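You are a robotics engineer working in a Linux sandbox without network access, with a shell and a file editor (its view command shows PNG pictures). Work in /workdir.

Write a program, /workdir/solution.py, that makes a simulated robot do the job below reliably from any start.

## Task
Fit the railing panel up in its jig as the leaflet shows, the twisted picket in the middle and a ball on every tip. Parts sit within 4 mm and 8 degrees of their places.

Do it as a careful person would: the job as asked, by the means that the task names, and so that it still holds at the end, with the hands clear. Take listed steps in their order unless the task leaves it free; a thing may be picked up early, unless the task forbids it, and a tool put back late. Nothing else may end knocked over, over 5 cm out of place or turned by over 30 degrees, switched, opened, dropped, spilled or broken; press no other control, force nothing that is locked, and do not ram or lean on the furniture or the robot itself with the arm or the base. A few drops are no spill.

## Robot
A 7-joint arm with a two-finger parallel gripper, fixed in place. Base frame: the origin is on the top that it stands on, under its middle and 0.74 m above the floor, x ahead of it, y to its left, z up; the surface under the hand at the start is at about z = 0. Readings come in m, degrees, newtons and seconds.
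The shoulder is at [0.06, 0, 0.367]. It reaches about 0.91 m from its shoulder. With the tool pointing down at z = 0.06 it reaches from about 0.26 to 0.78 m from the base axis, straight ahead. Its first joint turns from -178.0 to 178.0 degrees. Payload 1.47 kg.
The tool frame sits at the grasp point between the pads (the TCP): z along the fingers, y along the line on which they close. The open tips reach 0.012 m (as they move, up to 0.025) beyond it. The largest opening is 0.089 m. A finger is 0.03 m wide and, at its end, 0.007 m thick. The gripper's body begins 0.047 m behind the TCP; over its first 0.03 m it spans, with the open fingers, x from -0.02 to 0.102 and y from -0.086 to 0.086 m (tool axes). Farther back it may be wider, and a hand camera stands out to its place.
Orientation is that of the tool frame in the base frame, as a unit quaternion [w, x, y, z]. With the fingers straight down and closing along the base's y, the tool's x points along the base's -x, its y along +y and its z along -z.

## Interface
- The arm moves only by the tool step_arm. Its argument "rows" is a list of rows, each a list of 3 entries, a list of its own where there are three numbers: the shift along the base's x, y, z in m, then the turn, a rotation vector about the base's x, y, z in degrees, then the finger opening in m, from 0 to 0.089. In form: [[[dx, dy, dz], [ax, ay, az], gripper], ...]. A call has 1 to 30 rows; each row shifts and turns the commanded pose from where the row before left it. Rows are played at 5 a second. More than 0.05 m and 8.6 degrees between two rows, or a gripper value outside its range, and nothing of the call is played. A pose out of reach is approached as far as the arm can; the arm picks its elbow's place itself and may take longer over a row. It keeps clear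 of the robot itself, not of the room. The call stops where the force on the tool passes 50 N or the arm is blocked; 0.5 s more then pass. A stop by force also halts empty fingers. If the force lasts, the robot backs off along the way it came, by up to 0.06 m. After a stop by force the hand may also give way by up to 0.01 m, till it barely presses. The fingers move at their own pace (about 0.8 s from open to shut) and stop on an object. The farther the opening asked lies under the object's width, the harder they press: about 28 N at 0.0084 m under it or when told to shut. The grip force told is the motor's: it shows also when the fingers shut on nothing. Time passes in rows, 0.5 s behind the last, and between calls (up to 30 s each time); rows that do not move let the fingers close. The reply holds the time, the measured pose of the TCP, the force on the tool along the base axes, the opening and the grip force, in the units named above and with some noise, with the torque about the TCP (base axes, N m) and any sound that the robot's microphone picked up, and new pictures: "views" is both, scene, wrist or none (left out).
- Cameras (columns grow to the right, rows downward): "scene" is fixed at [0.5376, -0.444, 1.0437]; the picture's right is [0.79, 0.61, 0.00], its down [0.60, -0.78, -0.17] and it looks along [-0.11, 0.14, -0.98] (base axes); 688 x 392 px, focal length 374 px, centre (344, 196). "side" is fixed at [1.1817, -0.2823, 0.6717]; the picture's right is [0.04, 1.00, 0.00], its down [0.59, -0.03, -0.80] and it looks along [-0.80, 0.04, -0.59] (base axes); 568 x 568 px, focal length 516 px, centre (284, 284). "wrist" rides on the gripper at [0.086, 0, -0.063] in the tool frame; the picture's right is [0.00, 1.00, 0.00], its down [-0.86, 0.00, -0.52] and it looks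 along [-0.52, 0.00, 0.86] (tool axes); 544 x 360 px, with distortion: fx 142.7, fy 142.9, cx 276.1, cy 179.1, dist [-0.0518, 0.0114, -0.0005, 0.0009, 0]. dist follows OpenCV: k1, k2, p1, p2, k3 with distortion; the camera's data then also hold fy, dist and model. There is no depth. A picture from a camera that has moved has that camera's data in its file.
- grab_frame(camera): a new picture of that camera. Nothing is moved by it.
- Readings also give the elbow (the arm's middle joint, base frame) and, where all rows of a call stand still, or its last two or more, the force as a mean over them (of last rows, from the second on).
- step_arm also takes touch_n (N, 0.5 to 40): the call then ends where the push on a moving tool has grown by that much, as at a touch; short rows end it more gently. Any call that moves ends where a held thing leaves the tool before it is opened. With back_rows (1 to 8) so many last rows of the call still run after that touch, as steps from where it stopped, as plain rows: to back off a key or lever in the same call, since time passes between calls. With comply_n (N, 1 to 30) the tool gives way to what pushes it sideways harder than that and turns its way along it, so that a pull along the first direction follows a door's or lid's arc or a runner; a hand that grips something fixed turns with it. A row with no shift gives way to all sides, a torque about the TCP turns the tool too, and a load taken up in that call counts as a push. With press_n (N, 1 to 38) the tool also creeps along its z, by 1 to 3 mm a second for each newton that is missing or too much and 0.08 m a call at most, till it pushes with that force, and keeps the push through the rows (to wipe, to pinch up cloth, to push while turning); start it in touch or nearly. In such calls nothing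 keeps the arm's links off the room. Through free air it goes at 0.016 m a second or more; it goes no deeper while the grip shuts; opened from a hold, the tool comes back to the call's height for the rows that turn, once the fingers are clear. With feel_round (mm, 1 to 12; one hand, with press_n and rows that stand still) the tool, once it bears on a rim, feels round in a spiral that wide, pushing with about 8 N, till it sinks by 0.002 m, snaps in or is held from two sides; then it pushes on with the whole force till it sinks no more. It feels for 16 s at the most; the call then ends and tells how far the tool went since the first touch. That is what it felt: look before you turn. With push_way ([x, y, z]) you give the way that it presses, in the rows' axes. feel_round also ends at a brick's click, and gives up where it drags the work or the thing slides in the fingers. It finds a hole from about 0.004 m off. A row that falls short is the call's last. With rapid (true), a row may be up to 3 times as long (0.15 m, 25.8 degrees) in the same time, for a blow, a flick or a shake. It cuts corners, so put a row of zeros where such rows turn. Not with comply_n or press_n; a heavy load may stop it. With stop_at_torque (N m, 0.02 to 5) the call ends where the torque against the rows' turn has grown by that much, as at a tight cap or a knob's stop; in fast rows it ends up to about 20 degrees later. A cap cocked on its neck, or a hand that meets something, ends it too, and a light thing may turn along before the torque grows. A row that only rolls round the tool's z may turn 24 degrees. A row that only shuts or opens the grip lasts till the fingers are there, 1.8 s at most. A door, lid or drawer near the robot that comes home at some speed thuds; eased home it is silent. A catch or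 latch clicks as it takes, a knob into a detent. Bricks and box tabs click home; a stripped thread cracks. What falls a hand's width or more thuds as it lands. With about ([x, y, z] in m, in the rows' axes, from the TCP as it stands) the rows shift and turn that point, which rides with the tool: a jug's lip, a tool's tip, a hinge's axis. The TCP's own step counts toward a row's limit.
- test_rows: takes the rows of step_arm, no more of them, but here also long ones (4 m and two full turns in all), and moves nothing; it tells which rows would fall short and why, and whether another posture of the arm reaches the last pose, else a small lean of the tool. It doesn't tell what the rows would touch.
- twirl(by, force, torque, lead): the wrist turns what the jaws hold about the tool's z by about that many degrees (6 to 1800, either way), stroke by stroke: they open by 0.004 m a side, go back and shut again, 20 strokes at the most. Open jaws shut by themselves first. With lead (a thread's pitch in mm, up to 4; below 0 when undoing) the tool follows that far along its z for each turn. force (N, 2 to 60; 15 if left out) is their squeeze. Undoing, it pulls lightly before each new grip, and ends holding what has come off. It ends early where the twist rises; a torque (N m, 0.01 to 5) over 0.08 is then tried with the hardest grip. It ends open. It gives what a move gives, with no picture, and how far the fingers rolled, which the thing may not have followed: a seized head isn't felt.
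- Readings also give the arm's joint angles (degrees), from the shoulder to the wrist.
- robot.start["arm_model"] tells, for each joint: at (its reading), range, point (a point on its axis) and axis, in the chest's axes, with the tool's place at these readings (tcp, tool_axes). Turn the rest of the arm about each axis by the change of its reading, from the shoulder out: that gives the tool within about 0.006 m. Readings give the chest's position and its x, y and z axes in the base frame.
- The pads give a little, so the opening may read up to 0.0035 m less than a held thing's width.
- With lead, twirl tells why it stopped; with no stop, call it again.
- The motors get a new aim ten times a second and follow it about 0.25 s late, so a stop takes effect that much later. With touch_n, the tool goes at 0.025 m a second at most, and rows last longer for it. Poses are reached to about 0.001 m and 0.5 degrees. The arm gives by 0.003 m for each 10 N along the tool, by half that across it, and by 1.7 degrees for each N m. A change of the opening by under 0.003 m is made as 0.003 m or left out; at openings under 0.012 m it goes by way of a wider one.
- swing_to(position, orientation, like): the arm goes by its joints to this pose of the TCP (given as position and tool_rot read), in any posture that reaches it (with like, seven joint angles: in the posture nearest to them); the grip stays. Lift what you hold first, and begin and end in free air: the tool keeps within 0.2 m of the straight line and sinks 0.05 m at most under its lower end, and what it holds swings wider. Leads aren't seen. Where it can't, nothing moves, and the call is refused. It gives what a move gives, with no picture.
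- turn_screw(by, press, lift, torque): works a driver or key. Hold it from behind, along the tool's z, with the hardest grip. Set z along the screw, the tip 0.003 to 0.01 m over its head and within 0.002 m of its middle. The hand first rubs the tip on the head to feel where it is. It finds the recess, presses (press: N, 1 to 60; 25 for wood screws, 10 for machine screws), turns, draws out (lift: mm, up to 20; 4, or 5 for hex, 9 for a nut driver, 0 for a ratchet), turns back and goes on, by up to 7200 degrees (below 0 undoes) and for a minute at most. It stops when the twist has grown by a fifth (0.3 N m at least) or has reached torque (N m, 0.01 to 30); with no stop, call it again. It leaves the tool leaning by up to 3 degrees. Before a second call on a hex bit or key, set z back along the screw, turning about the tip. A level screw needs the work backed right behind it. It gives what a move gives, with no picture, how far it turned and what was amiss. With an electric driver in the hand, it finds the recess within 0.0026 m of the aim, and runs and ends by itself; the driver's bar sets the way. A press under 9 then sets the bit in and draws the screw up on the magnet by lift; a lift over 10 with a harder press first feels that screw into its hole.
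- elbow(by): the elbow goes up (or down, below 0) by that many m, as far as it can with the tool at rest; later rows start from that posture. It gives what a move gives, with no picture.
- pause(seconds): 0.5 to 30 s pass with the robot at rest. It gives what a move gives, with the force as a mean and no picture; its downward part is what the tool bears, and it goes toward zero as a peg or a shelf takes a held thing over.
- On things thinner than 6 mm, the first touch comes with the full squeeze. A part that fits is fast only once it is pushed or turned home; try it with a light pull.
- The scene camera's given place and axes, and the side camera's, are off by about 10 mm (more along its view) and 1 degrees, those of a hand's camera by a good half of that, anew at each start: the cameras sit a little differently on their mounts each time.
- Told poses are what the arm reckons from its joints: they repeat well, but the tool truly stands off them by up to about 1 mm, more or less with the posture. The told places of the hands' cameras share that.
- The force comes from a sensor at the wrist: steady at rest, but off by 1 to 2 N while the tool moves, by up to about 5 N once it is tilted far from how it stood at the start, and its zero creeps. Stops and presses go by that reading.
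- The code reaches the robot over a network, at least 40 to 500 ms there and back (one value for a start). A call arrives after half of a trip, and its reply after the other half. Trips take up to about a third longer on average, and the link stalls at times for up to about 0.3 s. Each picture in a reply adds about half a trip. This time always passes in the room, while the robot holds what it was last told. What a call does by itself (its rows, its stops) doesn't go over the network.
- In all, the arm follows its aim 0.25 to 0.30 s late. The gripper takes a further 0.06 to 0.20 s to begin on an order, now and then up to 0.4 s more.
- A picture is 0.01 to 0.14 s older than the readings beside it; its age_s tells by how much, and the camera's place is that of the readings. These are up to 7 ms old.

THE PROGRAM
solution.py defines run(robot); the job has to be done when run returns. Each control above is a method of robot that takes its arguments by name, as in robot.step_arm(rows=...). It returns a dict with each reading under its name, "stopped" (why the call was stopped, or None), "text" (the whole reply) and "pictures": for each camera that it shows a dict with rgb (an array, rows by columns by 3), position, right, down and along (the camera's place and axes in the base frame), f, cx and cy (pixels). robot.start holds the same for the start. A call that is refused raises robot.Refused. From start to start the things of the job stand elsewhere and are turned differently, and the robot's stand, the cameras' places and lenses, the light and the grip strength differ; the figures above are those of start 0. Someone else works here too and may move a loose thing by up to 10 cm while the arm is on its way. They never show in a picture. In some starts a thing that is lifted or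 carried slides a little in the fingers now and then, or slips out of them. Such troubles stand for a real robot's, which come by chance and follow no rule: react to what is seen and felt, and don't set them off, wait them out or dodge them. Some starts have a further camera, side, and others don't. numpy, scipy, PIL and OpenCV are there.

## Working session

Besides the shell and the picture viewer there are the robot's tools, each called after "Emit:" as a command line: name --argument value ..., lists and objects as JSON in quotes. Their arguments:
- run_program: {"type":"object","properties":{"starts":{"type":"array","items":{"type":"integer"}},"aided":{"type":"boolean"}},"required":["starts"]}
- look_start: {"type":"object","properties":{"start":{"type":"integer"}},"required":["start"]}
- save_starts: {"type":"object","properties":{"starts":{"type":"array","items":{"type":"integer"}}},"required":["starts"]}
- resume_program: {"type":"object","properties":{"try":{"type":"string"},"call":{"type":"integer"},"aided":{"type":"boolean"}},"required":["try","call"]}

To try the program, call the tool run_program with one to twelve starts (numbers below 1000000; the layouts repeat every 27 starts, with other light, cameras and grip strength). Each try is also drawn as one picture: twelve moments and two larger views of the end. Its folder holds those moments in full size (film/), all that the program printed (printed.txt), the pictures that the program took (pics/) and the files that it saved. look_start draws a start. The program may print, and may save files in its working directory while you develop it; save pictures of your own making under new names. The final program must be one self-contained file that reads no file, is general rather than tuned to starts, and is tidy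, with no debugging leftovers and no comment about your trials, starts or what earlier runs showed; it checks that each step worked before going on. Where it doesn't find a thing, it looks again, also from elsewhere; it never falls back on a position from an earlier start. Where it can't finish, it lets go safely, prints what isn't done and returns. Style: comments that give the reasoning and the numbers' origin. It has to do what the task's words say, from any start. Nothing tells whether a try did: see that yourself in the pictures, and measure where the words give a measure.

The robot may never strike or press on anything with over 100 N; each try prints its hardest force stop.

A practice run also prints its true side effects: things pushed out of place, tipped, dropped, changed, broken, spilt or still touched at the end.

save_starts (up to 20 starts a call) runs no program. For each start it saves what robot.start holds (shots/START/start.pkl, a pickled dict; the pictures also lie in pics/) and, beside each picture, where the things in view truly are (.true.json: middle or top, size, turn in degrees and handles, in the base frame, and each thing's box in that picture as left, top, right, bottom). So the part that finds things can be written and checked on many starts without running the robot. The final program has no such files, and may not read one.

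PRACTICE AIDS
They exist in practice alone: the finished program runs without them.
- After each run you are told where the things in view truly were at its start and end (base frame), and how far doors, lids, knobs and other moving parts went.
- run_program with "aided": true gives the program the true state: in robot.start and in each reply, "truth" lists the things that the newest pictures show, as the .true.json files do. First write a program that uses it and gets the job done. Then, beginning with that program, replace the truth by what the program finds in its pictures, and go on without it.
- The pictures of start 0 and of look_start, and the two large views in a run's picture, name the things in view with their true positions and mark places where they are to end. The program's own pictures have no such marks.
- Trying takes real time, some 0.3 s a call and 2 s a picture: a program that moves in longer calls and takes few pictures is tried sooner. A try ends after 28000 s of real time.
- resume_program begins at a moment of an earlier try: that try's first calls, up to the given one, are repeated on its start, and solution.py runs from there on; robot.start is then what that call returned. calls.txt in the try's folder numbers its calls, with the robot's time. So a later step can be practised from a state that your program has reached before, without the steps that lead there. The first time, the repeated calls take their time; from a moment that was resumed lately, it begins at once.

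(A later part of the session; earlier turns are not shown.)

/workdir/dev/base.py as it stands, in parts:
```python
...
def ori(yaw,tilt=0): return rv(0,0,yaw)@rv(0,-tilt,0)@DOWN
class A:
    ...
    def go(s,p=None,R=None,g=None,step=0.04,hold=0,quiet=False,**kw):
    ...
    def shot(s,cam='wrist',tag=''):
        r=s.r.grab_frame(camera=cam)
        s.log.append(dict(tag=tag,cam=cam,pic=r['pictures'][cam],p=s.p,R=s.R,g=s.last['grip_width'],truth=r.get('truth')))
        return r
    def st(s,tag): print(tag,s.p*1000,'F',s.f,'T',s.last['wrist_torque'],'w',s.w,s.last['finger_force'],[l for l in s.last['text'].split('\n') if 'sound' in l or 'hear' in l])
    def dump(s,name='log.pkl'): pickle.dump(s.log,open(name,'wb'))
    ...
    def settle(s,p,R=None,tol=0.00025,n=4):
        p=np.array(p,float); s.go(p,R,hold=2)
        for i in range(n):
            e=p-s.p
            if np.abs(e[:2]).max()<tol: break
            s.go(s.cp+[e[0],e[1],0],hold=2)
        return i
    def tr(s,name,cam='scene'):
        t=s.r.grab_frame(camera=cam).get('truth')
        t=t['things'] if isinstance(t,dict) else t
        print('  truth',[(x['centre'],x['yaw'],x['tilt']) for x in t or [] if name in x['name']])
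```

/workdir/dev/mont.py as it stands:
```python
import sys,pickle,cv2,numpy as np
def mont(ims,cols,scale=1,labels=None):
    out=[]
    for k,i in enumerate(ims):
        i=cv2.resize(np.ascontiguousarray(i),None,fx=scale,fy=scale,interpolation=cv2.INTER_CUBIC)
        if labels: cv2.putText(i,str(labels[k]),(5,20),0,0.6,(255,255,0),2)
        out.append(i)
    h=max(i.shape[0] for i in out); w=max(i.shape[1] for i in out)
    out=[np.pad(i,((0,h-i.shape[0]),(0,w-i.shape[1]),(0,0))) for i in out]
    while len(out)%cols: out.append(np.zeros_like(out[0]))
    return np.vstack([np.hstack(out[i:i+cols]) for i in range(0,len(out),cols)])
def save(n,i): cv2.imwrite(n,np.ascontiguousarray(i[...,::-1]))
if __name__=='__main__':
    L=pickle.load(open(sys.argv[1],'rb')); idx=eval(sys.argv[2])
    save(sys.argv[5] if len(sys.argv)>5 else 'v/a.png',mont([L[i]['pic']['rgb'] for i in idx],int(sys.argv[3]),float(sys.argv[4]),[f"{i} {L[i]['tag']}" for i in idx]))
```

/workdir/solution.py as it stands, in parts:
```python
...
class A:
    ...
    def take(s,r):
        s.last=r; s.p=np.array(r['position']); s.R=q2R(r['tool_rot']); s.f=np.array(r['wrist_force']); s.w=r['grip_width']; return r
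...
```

View /workdir/v/a.png

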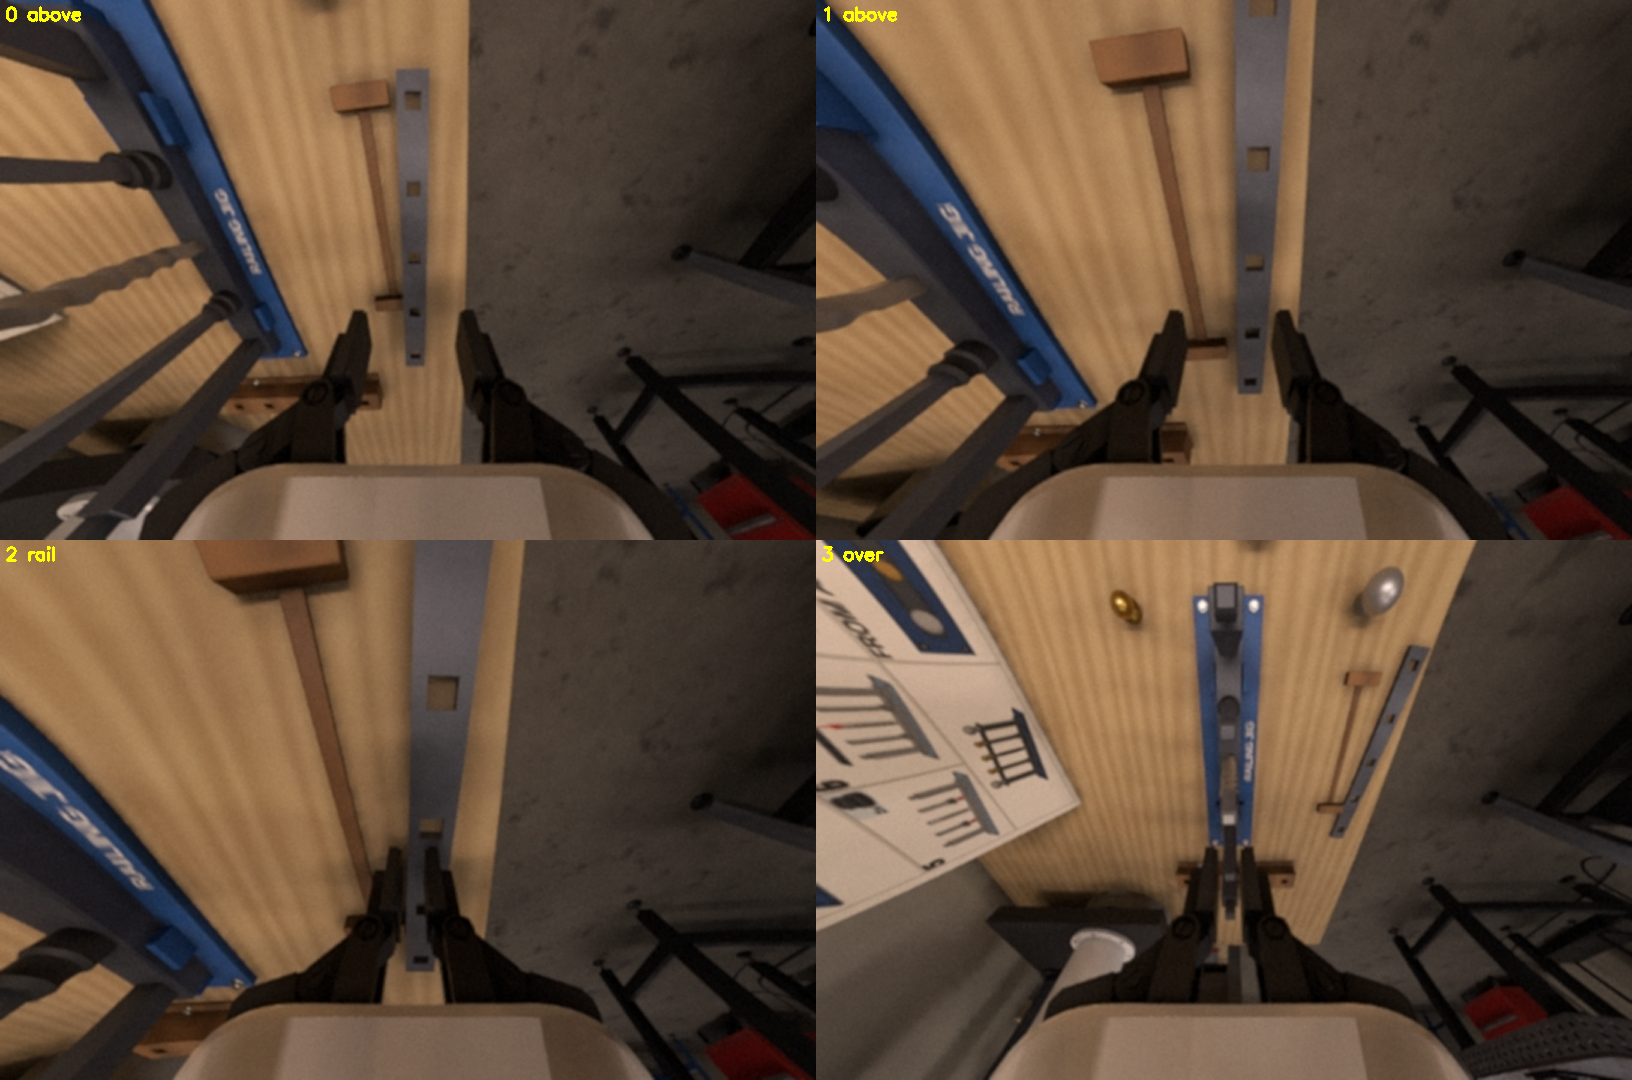

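```bash
cd /workdir; cat >> dev/base.py <<'E'
    def get(s,name,cam='wrist'):
        t=s.r.grab_frame(camera=cam).get('truth')
        t=t['things'] if isinstance(t,dict) else t
        return [x for x in t or [] if name in x['name']]
E
cat dev/base.py > solution.py; cat >> solution.py <<'E'
def run(robot):
    a=A(robot); 
    J=lambda t: print(t,a.last['joint angles'],a.last['elbow'])
    a.go([0.43,-0.35,0.30],ori(180),g=0.05)
    Rg=ori(175)
    a.go([0.392,-0.468,0.27],Rg); a.go([0.392,-0.468,0.14],hold=2); a.shot(tag='above'); t=a.get('flat')[0]; c=np.array(t['centre']); print(t)
    Rg=ori(180+t['yaw']); a.go([c[0],c[1],0.07],Rg,hold=2); a.shot(tag='above')
    q=c-Rg[:,2]*0.022
    a.settle(q+[0,0,0.01]); a.go(a.cp-[0,0,0.01],step=0.004,touch_n=5,hold=2); a.st('at rail'); a.go(g=0.012,hold=3); a.st('grip'); a.shot(tag='rail'); a.tr('flat')
    d=a.R.T@(c-a.p)
    a.go(a.cp+[0,0,0.05],step=0.01,hold=3); a.st('lift'); a.go([0.392,-0.468,0.26]); Rp=ori(180); a.go([0.43,-0.264,0.26],Rp,hold=2); a.tr('flat'); a.shot(tag='over')
    q=np.array([0.43,-0.264,0.192])-Rp@d; print('q',q*1000)
    ok=False
    for o in [(0,0),(1,0),(0,1),(-1,0),(0,-1),(1,1),(-1,1),(-1,-1),(1,-1)]:
        a.settle(q+[o[0]/1000,o[1]/1000,0.005]); a.tr('flat'); a.shot(tag='near'); a.go(a.cp-[0,0,0.03],step=0.002,touch_n=2,quiet=True); a.st(f'peck {o}'); a.tr('flat')
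        if a.p[2]<q[2]-0.012: ok=True; break
        a.go(a.cp+[0,0,0.008])
    if not ok: a.dump(); return
    a.shot(tag='on'); a.go(g=0.05,hold=3); a.go([*a.cp[:2],0.27],hold=2); a.tr('flat'); a.shot(tag='after')
    a.shot('side')
    a.dump()
E
```

```text
(no output)
```

Emit:
resume_program --try "012_start0" --call 184 --aided true

```text
start 0: the program ran to its end; ended at 397 s after 100 calls; force stops 0; side effects: none; picture: runs/014_start0/film.png
truly, at the start (base frame, m): punched tube rail middle [0.419, -0.363, 0.01], turned -4.0 degrees; punched flat rail middle [0.392, -0.468, 0.013], turned -5.0 degrees; end post middle [0.17, -0.374, 0.098], turned 0.0 degrees; end post middle [0.17, -0.324, 0.098], turned 0.0 degrees; plain picket middle [0.17, -0.274, 0.094], turned 0.0 degrees; twisted picket middle [0.17, -0.224, 0.094], turned 0.0 degrees; plain picket middle [0.17, -0.174, 0.094], turned 0.0 degrees; cast picket shoe middle [0.667, -0.453, 0.012], turned -28.0 degrees; cast picket shoe middle [0.735, -0.341, 0.012], turned -26.0 degrees; large ball finial middle [0.668, -0.294, 0.026], turned 10.0 degrees; small ball finial middle [0.598, -0.151, 0.02], turned 35.0 degrees; small ball finial middle [0.684, -0.232, 0.02], turned 11.0 degrees; small ball finial middle [0.711, -0.182, 0.02], turned 14.0 degrees; large ball finial middle [0.605, -0.421, 0.026], turned 6.0 degrees
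truly, at the end (base frame, m): punched tube rail middle [0.43, -0.264, 0.018], turned 0.0 degrees; punched flat rail middle [0.414, -0.488, 0.004], turned -4.0 degrees; end post middle [0.56, -0.264, 0.098], turned 0.0 degrees; end post middle [0.3, -0.264, 0.098], turned 0.0 degrees; plain picket middle [0.495, -0.264, 0.098], turned 0.0 degrees; twisted picket middle [0.43, -0.264, 0.098], turned 0.0 degrees; plain picket middle [0.365, -0.264, 0.098], turned 0.0 degrees; cast picket shoe middle [0.495, -0.264, 0.04], turned 0.0 degrees; cast picket shoe middle [0.365, -0.264, 0.04], turned -90.0 degrees; large ball finial middle [0.668, -0.294, 0.026], turned 10.0 degrees; small ball finial middle [0.598, -0.151, 0.02], turned 35.0 degrees; small ball finial middle [0.684, -0.232, 0.02], turned 11.0 degrees; small ball finial middle [0.711, -0.182, 0.02], turned 14.0 degrees; large ball finial middle [0.605, -0.421, 0.026], turned 6.0 degrees; leaflet middle [0.54, 0.12, 0.133], turned 7.0 degrees
{'name': 'punched flat rail', 'centre': [0.392, -0.468, 0.013], 'size': [0.3, 0.025, 0.008], 'yaw': -5.0, 'tilt': 3, 'foot_top_z': [0.0, 0.026]}
at rail [ 391.6 -468.9   35.1] F [ 0.1 -1.1 -0.5] T [0.15, 0.02, 0.01] w 0.05 0.1 []
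grip [ 391.6 -468.9   35.2] F [ 0.1 -1.  -0.5] T [0.14, 0.02, 0.02] w 0.012 0.1 []
  truth [([0.414, -0.488, 0.004], -4.0, 0)]
lift [ 391.4 -468.7   85.2] F [-0.1 -0.8 -0.8] T [0.11, -0.02, 0.0] w 0.012 0.1 []
  truth [([0.414, -0.488, 0.004], -4.0, 0)]
q [ 429.8 -264.9  214.2]
  truth [([0.414, -0.488, 0.004], -4.0, 0)]
peck (0, 0) [ 430.  -264.7  205.8] F [ 0.1 -0.9 -1.1] T [0.12, 0.01, 0.01] w 0.012 0.1 []
  truth [([0.414, -0.488, 0.004], -4.0, 0)]
  truth [([0.414, -0.488, 0.004], -4.0, 0)]
peck (1, 0) [ 430.8 -264.2  208.6] F [-0.2 -0.8 -0.7] T [0.12, -0.04, 0.01] w 0.012 0.1 []
  truth [([0.414, -0.488, 0.004], -4.0, 0)]
  truth [([0.414, -0.488, 0.004], -4.0, 0)]
peck (0, 1) [ 430.  -264.3  208.2] F [-0.2 -0.9 -0.9] T [0.11, -0.02, 0.01] w 0.012 0.2 []
  truth [([0.414, -0.488, 0.004], -4.0, 0)]
  truth [([0.414, -0.488, 0.004], -4.0, 0)]
peck (-1, 0) [ 429.1 -264.9  207.3] F [-0.1 -0.8 -1.1] T [0.11, -0.02, 0.02] w 0.012 0.0 []
  truth [([0.414, -0.488, 0.004], -4.0, 0)]
  truth [([0.414, -0.488, 0.004], -4.0, 0)]
peck (0, -1) [ 430.5 -266.4  210.5] F [ 0.  -1.1 -0.8] T [0.15, 0.0, 0.01] w 0.012 0.1 []
  truth [([0.414, -0.488, 0.004], -4.0, 0)]
  truth [([0.414, -0.488, 0.004], -4.0, 0)]
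peck (1, 1) [ 431.  -264.   204.7] F [ 0.1 -0.7 -0.8] T [0.09, 0.01, 0.01] w 0.012 0.1 []
  truth [([0.414, -0.488, 0.004], -4.0, 0)]
  truth [([0.414, -0.488, 0.004], -4.0, 0)]
peck (-1, 1) [ 428.7 -264.3  207.7] F [ 0.  -0.7 -1.1] T [0.1, 0.01, 0.01] w 0.012 0.7 []
  truth [([0.414, -0.488, 0.004], -4.0, 0)]
  truth [([0.414, -0.488, 0.004], -4.0, 0)]
peck (-1, -1) [ 429.1 -266.3  208.8] F [-0.2 -0.9 -0.7] T [0.14, -0.01, 0.0] w 0.012 0.2 []
  truth [([0.414, -0.488, 0.004], -4.0, 0)]
  truth [([0.414, -0.488, 0.004], -4.0, 0)]
peck (1, -1) [ 430.7 -264.9  207.3] F [ 0.2 -1.  -1.2] T [0.14, 0.04, 0.0] w 0.012 0.5 []
  truth [([0.414, -0.488, 0.004], -4.0, 0)]
```

```bash
cd /workdir; python3 - <<'E'
s=open('solution.py').read()
s=s.replace("Rg=ori(180+t['yaw']); a.go([c[0],c[1],0.07],Rg,hold=2); a.shot(tag='above')","""for k in range(2):
        Rg=ori(180+t['yaw']); a.go([c[0],c[1],0.06],Rg,hold=6); a.shot(tag='above'); t=a.get('flat')[0]; c=np.array(t['centre']); print(t)""")
s=s.replace("    d=a.R.T@(c-a.p)\n","    d=a.R.T@(c-a.p)\n    if a.w<0.02: return\n")
open('solution.py','w').write(s)
E
```

```text
(no output)
```

Emit:
resume_program --try "012_start0" --call 184 --aided true

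```text
start 0: the program ran to its end; ended at 327 s after 36 calls; force stops 0; side effects: none; picture: runs/015_start0/film.png
truly, at the start (base frame, m): punched tube rail middle [0.419, -0.363, 0.01], turned -4.0 degrees; punched flat rail middle [0.392, -0.468, 0.013], turned -5.0 degrees; end post middle [0.17, -0.374, 0.098], turned 0.0 degrees; end post middle [0.17, -0.324, 0.098], turned 0.0 degrees; plain picket middle [0.17, -0.274, 0.094], turned 0.0 degrees; twisted picket middle [0.17, -0.224, 0.094], turned 0.0 degrees; plain picket middle [0.17, -0.174, 0.094], turned 0.0 degrees; cast picket shoe middle [0.667, -0.453, 0.012], turned -28.0 degrees; cast picket shoe middle [0.735, -0.341, 0.012], turned -26.0 degrees; large ball finial middle [0.668, -0.294, 0.026], turned 10.0 degrees; small ball finial middle [0.598, -0.151, 0.02], turned 35.0 degrees; small ball finial middle [0.684, -0.232, 0.02], turned 11.0 degrees; small ball finial middle [0.711, -0.182, 0.02], turned 14.0 degrees; large ball finial middle [0.605, -0.421, 0.026], turned 6.0 degrees
truly, at the end (base frame, m): punched tube rail middle [0.43, -0.264, 0.018], turned 0.0 degrees; punched flat rail middle [0.43, -0.264, 0.172], turned 0.0 degrees; end post middle [0.56, -0.264, 0.098], turned 0.0 degrees; end post middle [0.3, -0.264, 0.098], turned 0.0 degrees; plain picket middle [0.495, -0.264, 0.098], turned 0.0 degrees; twisted picket middle [0.43, -0.264, 0.098], turned 0.0 degrees; plain picket middle [0.365, -0.264, 0.098], turned 0.0 degrees; cast picket shoe middle [0.495, -0.264, 0.04], turned 0.0 degrees; cast picket shoe middle [0.365, -0.264, 0.04], turned -90.0 degrees; large ball finial middle [0.668, -0.294, 0.026], turned 10.0 degrees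; small ball finial middle [0.598, -0.151, 0.02], turned 35.0 degrees; small ball finial middle [0.684, -0.232, 0.02], turned 11.0 degrees; small ball finial middle [0.711, -0.182, 0.02], turned 14.0 degrees; large ball finial middle [0.605, -0.421, 0.026], turned 6.0 degrees; leaflet middle [0.54, 0.12, 0.133], turned 7.0 degrees
{'name': 'punched flat rail', 'centre': [0.392, -0.468, 0.013], 'size': [0.3, 0.025, 0.008], 'yaw': -5.0, 'tilt': 3, 'foot_top_z': [0.0, 0.026]}
{'name': 'punched flat rail', 'centre': [0.414, -0.488, 0.004], 'size': [0.3, 0.025, 0.008], 'yaw': -4.0, 'tilt': 0, 'foot_top_z': [0.0, 0.008]}
{'name': 'punched flat rail', 'centre': [0.414, -0.488, 0.004], 'size': [0.3, 0.025, 0.008], 'yaw': -4.0, 'tilt': 0, 'foot_top_z': [0.0, 0.008]}
at rail [ 413.7 -487.9   26.3] F [-0.2 -0.8 -0.6] T [0.12, -0.03, 0.01] w 0.05 0.1 []
grip [ 413.7 -487.8   26.3] F [ 0.4 -1.5 -0.7] T [0.1, -0.1, 0.01] w 0.0248 28.0 []
  truth [([0.414, -0.488, 0.004], -4.0, 0)]
lift [ 413.6 -488.2   76.2] F [-0.2 -1.  -4.7] T [0.13, -0.03, 0.01] w 0.0248 27.8 []
  truth [([0.43, -0.264, 0.238], 0.0, 0)]
q [ 429.6 -264.   214.3]
  truth [([0.43, -0.264, 0.198], 0.0, 0)]
peck (0, 0) [ 429.7 -263.8  194.3] F [-0.4 -0.5 -3.7] T [0.09, -0.1, 0.05] w 0.0248 28.0 []
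  truth [([0.43, -0.264, 0.172], 0.0, 0)]
  truth [([0.43, -0.264, 0.172], 0.0, 0)]
```

```bash
cd /workdir; tail -4 runs/015_start0/calls.txt; cat dev/base.py > solution.py; cat >> solution.py <<'E'
def pick(a,name,near,zc,tilt):
    az=np.degrees(np.arctan2(near[1],near[0])); Rg=ori(180+az,-tilt)
    a.go([0.6,-0.3,0.30],Rg,g=0.06); a.go([*near,0.15],hold=2); a.shot(tag='above')
    for k in range(2):
        a.go([*near,0.085],hold=6); t=min(a.get(name),key=lambda t:np.hypot(*(np.array(t['centre'][:2])-near))); near=t['centre'][:2]
    a.shot(tag='above'); print(t)
    q=np.array([*near,zc]); a.settle(q+[0,0,0.01]); a.go(a.cp-[0,0,0.01],step=0.004,touch_n=5,hold=2); a.go(g=t['size'][0]-0.012,hold=3); a.st('grip'); a.shot(tag='held')
    d=a.R.T@(np.array([*near,0])-a.p); a.go(a.cp+[0,0,0.1],hold=3); a.st('lift'); a.go([0.6,-0.3,0.28]); return d,180+az-t['yaw']
def run(robot):
    a=A(robot); 
    for name,near,zc,x in [('large',(0.605,-0.421),0.034,0.56),('small',(0.598,-0.151),0.029,0.43)]:
        d,y0=pick(a,name,near,zc,0); y0=180+(y0-180+45)%90-45
        for dy in (45,35,25,20,16,12,8,4,0):
            R=ori(y0+dy); q=np.array([x,-0.264,0.188])-R@d
            if dy==45: a.go(q+[0,0,0.04],R)
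            a.settle(q+[0,0,0.003],R); 
            if dy==45: a.shot(tag='over')
            a.go(a.cp-[0,0,0.02],step=0.002,touch_n=2,quiet=True); print(name,dy,'depth',(q[2]-a.p[2])*1000,(a.p-q)[:2]*1000,a.f,a.last['wrist_torque']); a.tr(name,'wrist')
            if a.p[2]<q[2]-0.008: break
            a.go(a.cp+[0,0,0.006])
        else: a.dump(); return
        a.shot(tag='on'); a.go(g=0.06,hold=3); a.go(a.cp+[0,0,0.08],hold=2); a.tr(name); a.shot(tag='after')
    a.dump()
E
```

```text
217 326.2 s step_arm
218 326.4 s grab_frame
219 326.7 s grab_frame
220 326.9 s grab_frame
```

Emit:
resume_program --try "015_start0" --call 217 --aided true

```text
start 0: the program ran to its end; ended at 539 s after 169 calls; force stops 0; side effects: none; picture: runs/016_start0/film.png
truly, at the start (base frame, m): punched tube rail middle [0.419, -0.363, 0.01], turned -4.0 degrees; punched flat rail middle [0.392, -0.468, 0.013], turned -5.0 degrees; end post middle [0.17, -0.374, 0.098], turned 0.0 degrees; end post middle [0.17, -0.324, 0.098], turned 0.0 degrees; plain picket middle [0.17, -0.274, 0.094], turned 0.0 degrees; twisted picket middle [0.17, -0.224, 0.094], turned 0.0 degrees; plain picket middle [0.17, -0.174, 0.094], turned 0.0 degrees; cast picket shoe middle [0.667, -0.453, 0.012], turned -28.0 degrees; cast picket shoe middle [0.735, -0.341, 0.012], turned -26.0 degrees; large ball finial middle [0.668, -0.294, 0.026], turned 10.0 degrees; small ball finial middle [0.598, -0.151, 0.02], turned 35.0 degrees; small ball finial middle [0.684, -0.232, 0.02], turned 11.0 degrees; small ball finial middle [0.711, -0.182, 0.02], turned 14.0 degrees; large ball finial middle [0.605, -0.421, 0.026], turned 6.0 degrees
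truly, at the end (base frame, m): punched tube rail middle [0.43, -0.264, 0.018], turned 0.0 degrees; punched flat rail middle [0.43, -0.264, 0.172], turned 0.0 degrees; end post middle [0.56, -0.264, 0.098], turned 0.0 degrees; end post middle [0.3, -0.264, 0.098], turned 0.0 degrees; plain picket middle [0.495, -0.264, 0.098], turned 0.0 degrees; twisted picket middle [0.43, -0.264, 0.098], turned 0.0 degrees; plain picket middle [0.365, -0.264, 0.098], turned 0.0 degrees; cast picket shoe middle [0.495, -0.264, 0.04], turned 0.0 degrees; cast picket shoe middle [0.365, -0.264, 0.04], turned -90.0 degrees; large ball finial middle [0.668, -0.294, 0.026], turned 10.0 degrees; small ball finial middle [0.43, -0.264, 0.196], turned 90.0 degrees; small ball finial middle [0.684, -0.232, 0.02], turned 11.0 degrees; small ball finial middle [0.711, -0.182, 0.02], turned 14.0 degrees; large ball finial middle [0.559, -0.264, 0.202], turned 1.0 degrees; leaflet middle [0.54, 0.12, 0.133], turned 7.0 degrees
 0.4] [ 0.4 -1.  -2.6] [0.12, 0.02, 0.0]
  truth [([0.668, -0.294, 0.026], 10.0, 0), ([0.56, -0.264, 0.21], 4.0, 1)]
large 0 depth 11.901033113696585 [0.2 0. ] [ 0.1 -0.7 -2.5] [0.11, 0.02, 0.01]
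  truth [([0.668, -0.294, 0.026], 10.0, 0), ([0.56, -0.264, 0.202], 0.0, 1)]
  truth [([0.668, -0.294, 0.026], 10.0, 0), ([0.56, -0.264, 0.202], 0.0, 0)]
{'name': 'small ball finial', 'centre': [0.598, -0.151, 0.02], 'size': [0.024, 0.024, 0.041], 'yaw': 35.0, 'tilt': 0, 'foot_top_z': [0.0, 0.041]}
grip [ 597.8 -150.8   29.4] F [ 0.1 -0.8 -0.6] T [0.1, 0.02, 0.02] w 0.0239 27.8 []
lift [ 598.2 -150.2  129.2] F [ 0.1 -0.8 -1.8] T [0.11, 0.02, 0.0] w 0.0239 28.2 []
small 45 depth 2.2995947760917623 [ 0.4 -0.6] [ 0.1 -0.5 -0.7] [0.11, 0.02, 0.0]
  truth [([0.43, -0.264, 0.206], 135.0, 0), ([0.684, -0.232, 0.02], 11.0, 0), ([0.711, -0.182, 0.02], 14.0, 0)]
small 35 depth 2.2995947760917623 [ 0.4 -0.3] [ 0.1 -0.8 -0.3] [0.12, 0.03, 0.01]
  truth [([0.43, -0.264, 0.206], 125.0, 0), ([0.684, -0.232, 0.02], 11.0, 0), ([0.711, -0.182, 0.02], 14.0, 0)]
small 25 depth 2.7995947760917628 [ 0.2 -0.3] [ 0.3 -0.6 -0.5] [0.1, 0.07, 0.01]
  truth [([0.43, -0.264, 0.206], 115.0, 0), ([0.684, -0.232, 0.02], 11.0, 0), ([0.711, -0.182, 0.02], 14.0, 0)]
small 20 depth 3.0995947760917852 [ 0.5 -0.4] [ 0.1 -0.6 -0.5] [0.1, 0.05, 0.0]
  truth [([0.43, -0.264, 0.206], 110.0, 0), ([0.684, -0.232, 0.02], 11.0, 0), ([0.711, -0.182, 0.02], 14.0, 0)]
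small 16 depth 3.299594776091763 [ 0.2 -0.4] [ 0.1 -0.8 -0.5] [0.09, 0.07, 0.0]
  truth [([0.43, -0.264, 0.205], 106.0, 0), ([0.684, -0.232, 0.02], 11.0, 0), ([0.711, -0.182, 0.02], 14.0, 0)]
small 12 depth 3.4995947760917687 [ 0.3 -0.1] [ 0.3 -0.5 -0.6] [0.07, 0.09, 0.0]
  truth [([0.43, -0.264, 0.205], 102.0, 0), ([0.684, -0.232, 0.02], 11.0, 0), ([0.711, -0.182, 0.02], 14.0, 0)]
small 8 depth 3.4995947760917687 [ 0.8 -0.7] [-0.6 -0.6 -0.9] [0.1, 0.05, 0.0]
  truth [([0.431, -0.264, 0.205], 98.0, 0), ([0.684, -0.232, 0.02], 11.0, 0), ([0.711, -0.182, 0.02], 14.0, 0)]
small 4 depth 4.399594776091781 [0.5 0.1] [ 0.  -1.  -0.6] [0.14, 0.05, 0.0]
  truth [([0.43, -0.264, 0.204], 94.0, 0), ([0.684, -0.232, 0.02], 11.0, 0), ([0.711, -0.182, 0.02], 14.0, 0)]
small 0 depth 12.399594776091789 [0.1 0.1] [ 0.6 -0.9 -0.6] [0.09, 0.06, 0.0]
  truth [([0.43, -0.264, 0.196], 90.0, 0), ([0.684, -0.232, 0.02], 11.0, 0), ([0.711, -0.182, 0.02], 14.0, 0)]
  truth [([0.43, -0.264, 0.196], 90.0, 0), ([0.684, -0.232, 0.02], 11.0, 0), ([0.711, -0.182, 0.02], 14.0, 0)]
```

```bash
cd /workdir; grep -v truth runs/016_start0/printed.txt | head -13 | cut -c1-200; grep truth runs/016_start0/printed.txt | head -9 | cut -c40-100; python3 dev/mont.py runs/016_start0/log.pkl "[1,2,3,7,8,9]" 3 1.2 v/a.png
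```

```text
{'name': 'large ball finial', 'centre': [0.605, -0.421, 0.026], 'size': [0.036, 0.036, 0.052], 'yaw': 6.0, 'tilt': 0, 'foot_top_z': [0.0, 0.052]}
grip [ 604.3 -420.9   34.2] F [-0.1 -1.3 -0.3] T [0.11, 0.02, 0.0] w 0.0353 28.0 []
lift [ 604.7 -420.8  133.2] F [-0.2 -0.9 -3.1] T [0.12, -0.02, 0.01] w 0.0353 27.7 []
large 45 depth 1.401033113696576 [ 0.4 -0.1] [ 0.2 -0.9 -2.8] [0.11, 0.03, 0.01]
large 35 depth 2.0010331136965656 [0.1 0.5] [ 0.2 -0.5 -2.6] [0.11, -0.02, 0.01]
large 25 depth 2.101033113696582 [0.2 0.1] [ 0.2 -0.3 -2.6] [0.1, -0.04, 0.01]
large 20 depth 2.8010331136965605 [ 0.6 -0.1] [ 0.7 -0.9 -2.4] [0.16, 0.02, 0.0]
large 16 depth 2.7010331136965715 [0.2 0.5] [ 0.7 -1.  -2.3] [0.15, -0.01, 0.01]
large 12 depth 3.201033113696572 [0.5 0.3] [ 0.3 -0.9 -2.8] [0.11, -0.02, 0.01]
large 8 depth 3.6010331136965834 [0.7 0.3] [ 1.1 -0.8 -2.2] [0.09, 0.0, 0.0]
large 4 depth 3.9010331136965783 [0.3 0.4] [ 0.4 -1.  -2.6] [0.12, 0.02, 0.0]
large 0 depth 11.901033113696585 [0.2 0. ] [ 0.1 -0.7 -2.5] [0.11, 0.02, 0.01]
{'name': 'small ball finial', 'centre': [0.598, -0.151, 0.02], 'size': [0.024, 0.024, 0.041], 'yaw': 35.0, 'tilt': 0, 'foot_top_z': [0.0, 0.041]}
 0), ([0.56, -0.264, 0.213], 45.0, 1)]
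 0), ([0.56, -0.264, 0.212], 35.0, 1)]
 0), ([0.56, -0.265, 0.212], 25.0, 1)]
 0), ([0.56, -0.264, 0.212], 20.0, 1)]
 0), ([0.56, -0.264, 0.212], 16.0, 1)]
 0), ([0.56, -0.264, 0.211], 12.0, 1)]
 0), ([0.56, -0.264, 0.211], 8.0, 1)]
 0), ([0.56, -0.264, 0.21], 4.0, 1)]
 0), ([0.56, -0.264, 0.202], 0.0, 1)]
```

View /workdir/v/a.png

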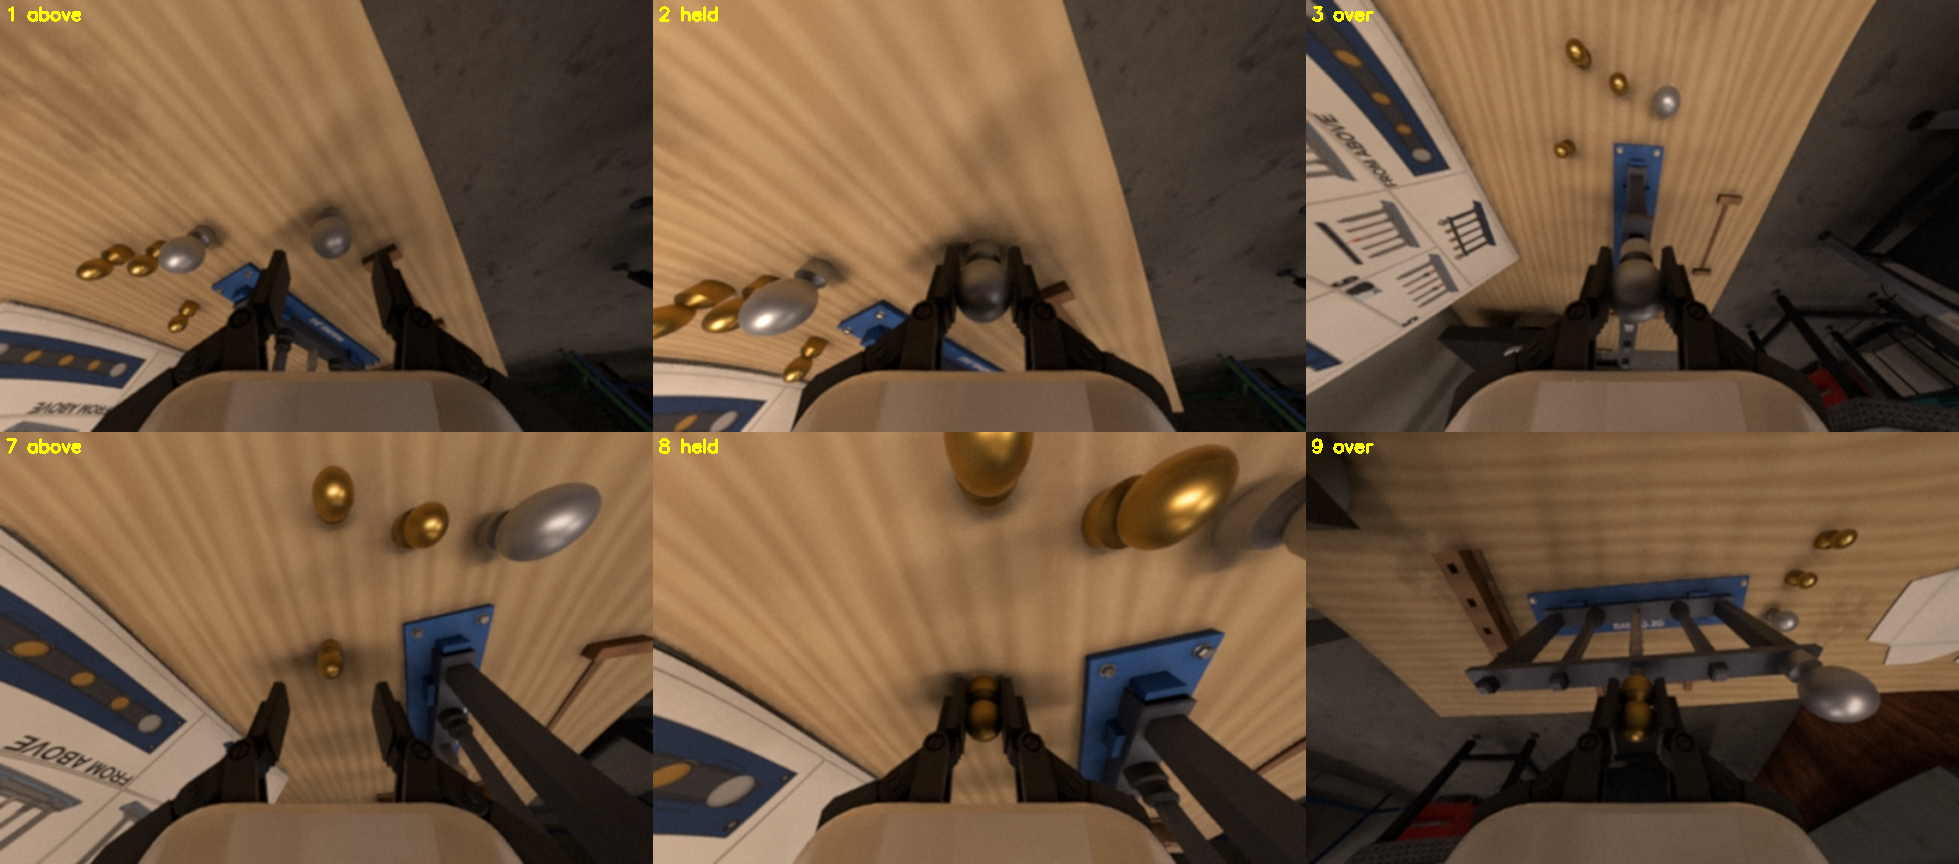

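```bash
cd /workdir; tail -4 runs/016_start0/calls.txt; python3 - <<'E'
s=open('solution.py').read()
s=s[:s.index('def run')]+'''def run(robot):
    a=A(robot); 
    for name,near,zc,x,off,dy,kw in [('large',(0.668,-0.294),0.034,0.30,(0.001,0.001),-50,dict(press_n=3,stop_at_torque=0.06)),('small',(0.684,-0.232),0.029,0.495,(-0.0015,0.001),-35,dict(press_n=3)),('small',(0.711,-0.182),0.029,0.365,(0.002,-0.001),-30,dict(press_n=5,comply_n=1))]:
        d,y0=pick(a,name,near,zc,0); y0=180+(y0-180+45)%90-45
        R=ori(y0+dy); q=np.array([x+off[0],-0.264+off[1],0.188])-R@d
        a.go(q+[0,0,0.06],R); a.settle(q+[0,0,0.003],R)
        a.go(a.cp-[0,0,0.02],step=0.002,touch_n=2,quiet=True)
        def pr(): print(name,'yaw',round(np.degrees(np.arctan2(a.R[1,0],a.R[0,0]))+180-y0,1)%360,'depth %.1f'%((q[2]-a.p[2])*1000),(a.p-q)[:2]*1000+np.array(off)*1000,a.f,a.last['wrist_torque'],a.last['stopped'])
        pr()
        for k in range(10):
            n=30 if 'stop_at_torque' in kw else 5
            r=a.take(robot.step_arm(rows=[[[0,0,0],[0,0,2],a.g]]*n,**kw)); pr()
            if r['stopped'] or a.p[2]<q[2]-0.006: break
        print(r['text'][:300]); a.tr(name,'wrist')
        r=a.take(robot.step_arm(rows=[[[0,0,0],[0,0,0],a.g]]*10,press_n=4)); pr(); a.tr(name,'wrist')
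        if a.p[2]>q[2]-0.008: return
        a.take(robot.step_arm(rows=[[[0,0,0],[0,0,0],0.06]]*4)); a.g=0.06; a.cp,a.cR=a.p,a.R; a.go(a.cp+[0,0,0.08],hold=2); a.shot(tag='after')
    a.dump()
'''
open('solution.py','w').write(s)
E
```

```text
383 536.1 s step_arm
384 537.7 s step_arm
385 537.9 s grab_frame
386 538.4 s grab_frame
```

Emit:
resume_program --try "016_start0" --call 384 --aided true

```text
start 0: the program ran to its end; ended at 690 s after 101 calls; force stops 0; side effects: none; picture: runs/017_start0/film.png
truly, at the start (base frame, m): punched tube rail middle [0.419, -0.363, 0.01], turned -4.0 degrees; punched flat rail middle [0.392, -0.468, 0.013], turned -5.0 degrees; end post middle [0.17, -0.374, 0.098], turned 0.0 degrees; end post middle [0.17, -0.324, 0.098], turned 0.0 degrees; plain picket middle [0.17, -0.274, 0.094], turned 0.0 degrees; twisted picket middle [0.17, -0.224, 0.094], turned 0.0 degrees; plain picket middle [0.17, -0.174, 0.094], turned 0.0 degrees; cast picket shoe middle [0.667, -0.453, 0.012], turned -28.0 degrees; cast picket shoe middle [0.735, -0.341, 0.012], turned -26.0 degrees; large ball finial middle [0.668, -0.294, 0.026], turned 10.0 degrees; small ball finial middle [0.598, -0.151, 0.02], turned 35.0 degrees; small ball finial middle [0.684, -0.232, 0.02], turned 11.0 degrees; small ball finial middle [0.711, -0.182, 0.02], turned 14.0 degrees; large ball finial middle [0.605, -0.421, 0.026], turned 6.0 degrees
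truly, at the end (base frame, m): punched tube rail middle [0.43, -0.264, 0.018], turned 0.0 degrees; punched flat rail middle [0.43, -0.264, 0.172], turned 0.0 degrees; end post middle [0.56, -0.264, 0.098], turned 0.0 degrees; end post middle [0.3, -0.264, 0.098], turned 2.0 degrees; plain picket middle [0.495, -0.264, 0.098], turned 2.0 degrees; twisted picket middle [0.43, -0.264, 0.098], turned 0.0 degrees; plain picket middle [0.365, -0.264, 0.098], turned 0.0 degrees; cast picket shoe middle [0.495, -0.264, 0.04], turned 0.0 degrees; cast picket shoe middle [0.365, -0.264, 0.04], turned -90.0 degrees; large ball finial middle [0.3, -0.264, 0.202], turned 4.0 degrees; small ball finial middle [0.43, -0.264, 0.196], turned 90.0 degrees; small ball finial middle [0.495, -0.264, 0.196], turned 5.0 degrees; small ball finial middle [0.365, -0.264, 0.196], turned 0.0 degrees; large ball finial middle [0.559, -0.263, 0.202], turned 0.0 degrees
4.9 depth 1.1 [-1.8  0.5] [ 1.1 -0.8 -1.1] [0.03, -0.06, 0.0] stopped in row 4: the force on the tool changed by as much as was asked; the commanded pose now lies on the row's line, as far along as the tool got
small yaw 335.1 depth 2.4 [-0.8  0.3] [ 1.7 -0.8  1.7] [0.0, -0.06, 0.01] None
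small yaw 344.8 depth 2.8 [-1.3  0.6] [ 1.6 -1.4  1.7] [-0.05, -0.08, 0.0] None
small yaw 355.0 depth 3.6 [-1.5  0.9] [ 2.1 -1.3  1.3] [-0.04, -0.05, 0.0] None
small yaw 4.8 depth 8.5 [-1.1  0.5] [ 1.8 -1.  -0.7] [0.0, -0.07, -0.01] None
time: 631.1
position: [0.4938, -0.2633, 0.207]
tool_rot: [0.0, 0.976, -0.216, 0.001]
wrist_force: [1.8, -1.0, -0.7]
wrist_torque: [0.0, -0.07, -0.01]
grip_width: 0.0235
finger_force: 27.4
joint angles: [-21.3, 16.0, -10.4, 118.0, 3.9, 46.2, -9.1]
elbow: [0.1778, -0.056, 0.6339]
joints allow a turn a
  truth [([0.429, -0.263, 0.196], 90.0, 0), ([0.494, -0.264, 0.2], 5.0, 0), ([0.712, -0.182, 0.02], 14.0, 0)]
small yaw 4.8 depth 11.8 [-0.8  0.4] [ 2.  -0.4  2.7] [-0.03, 0.03, -0.02] None
  truth [([0.43, -0.264, 0.196], 90.0, 0), ([0.494, -0.264, 0.196], 5.0, 0), ([0.712, -0.182, 0.02], 14.0, 0)]
{'name': 'small ball finial', 'centre': [0.712, -0.182, 0.02], 'size': [0.024, 0.024, 0.041], 'yaw': 14.0, 'tilt': 0, 'foot_top_z': [0.0, 0.041]}
grip [ 712.2 -182.4   26.2] F [ 0.1 -0.4 -0.4] T [0.0, 0.01, 0.0] w 0.0239 28.1 []
lift [ 711.7 -182.1  126. ] F [ 0.2 -0.4 -1.8] T [0.05, 0.04, -0.01] w 0.0239 28.0 []
small yaw 330.4 depth 0.5 [ 2.1 -2.2] [-0.2 -0.3 -0.4] [0.05, 0.0, 0.0] stopped in row 3: the force on the tool changed by as much as was asked; the commanded pose now lies on the row's line, as far along as the tool got
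small yaw 340.2 depth 0.5 [ 2.5 -1.7] [0.2 1.1 4.9] [0.11, 0.03, -0.02] None
small yaw 350.3 depth 3.2 [ 1.1 -0.5] [ 0.3  0.  -1.3] [0.07, 0.02, 0.01] None
small yaw 0.1 depth 6.7 [ 1.  -0.2] [ 0.3 -0.5 -1.3] [0.06, 0.06, 0.0] None
time: 681.6
position: [0.3658, -0.2646, 0.2075]
tool_rot: [-0.001, 0.97, -0.244, -0.004]
wrist_force: [0.3, -0.5, -1.3]
wrist_torque: [0.06, 0.06, 0.0]
grip_width: 0.0239
finger_force: 28.1
joint angles: [-22.7, -1.4, -18.2, 140.1, -0.8, 41.6, -12.0]
elbow: [0.093, -0.0321, 0.6608]
joints allow a tu
  truth [([0.43, -0.264, 0.196], 90.0, 0), ([0.495, -0.264, 0.196], 5.0, 0), ([0.365, -0.264, 0.202], 0.0, 0)]
small yaw 0.1 depth 12.2 [ 1.4 -0.2] [-1.2  0.7  4.5] [-0.02, 0.03, 0.01] None
  truth [([0.43, -0.264, 0.196], 90.0, 0), ([0.495, -0.264, 0.196], 5.0, 0), ([0.366, -0.265, 0.196], 0.0, 0)]
```

```bash
cd /workdir; grep -E "^large|^grip|^lift" runs/017_start0/printed.txt | head -9 | cut -c1-260
```

```text
grip [ 667.6 -293.2   33.4] F [ 0.2 -1.3 -0.6] T [0.07, 0.06, 0.0] w 0.0353 28.0 []
lift [ 667.7 -292.9  133.2] F [ 0.2 -0.4 -3.2] T [0.03, 0.05, 0.01] w 0.0353 28.4 []
large yaw 310.5 depth 0.6 [1.6 0.3] [ 0.3 -0.4 -3. ] [0.03, 0.05, 0.01] stopped in row 4: the force on the tool changed by as much as was asked; the commanded pose now lies on the row's line, as far along as the tool got
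large yaw 4.1 depth 7.7 [1.3 1. ] [-0.2 -0.8 -3.2] [0.0, 0.1, -0.01] stopped in row 29: the torque grew by the amount asked; the commanded pose is now the measured one
grip_width: 0.0353
large yaw 4.1 depth 11.4 [ 1.8 -0.4] [-2.1 -1.1  3.8] [0.02, -0.01, -0.03] None
grip [ 683.7 -231.8   27.5] F [ 0.4 -0.1 -0.6] T [0.0, 0.05, 0.0] w 0.0235 28.2 []
lift [ 683.6 -231.9  127.6] F [ 0.2  0.1 -1.7] T [-0.03, 0.04, -0.01] w 0.0235 27.9 []
grip_width: 0.0235
```

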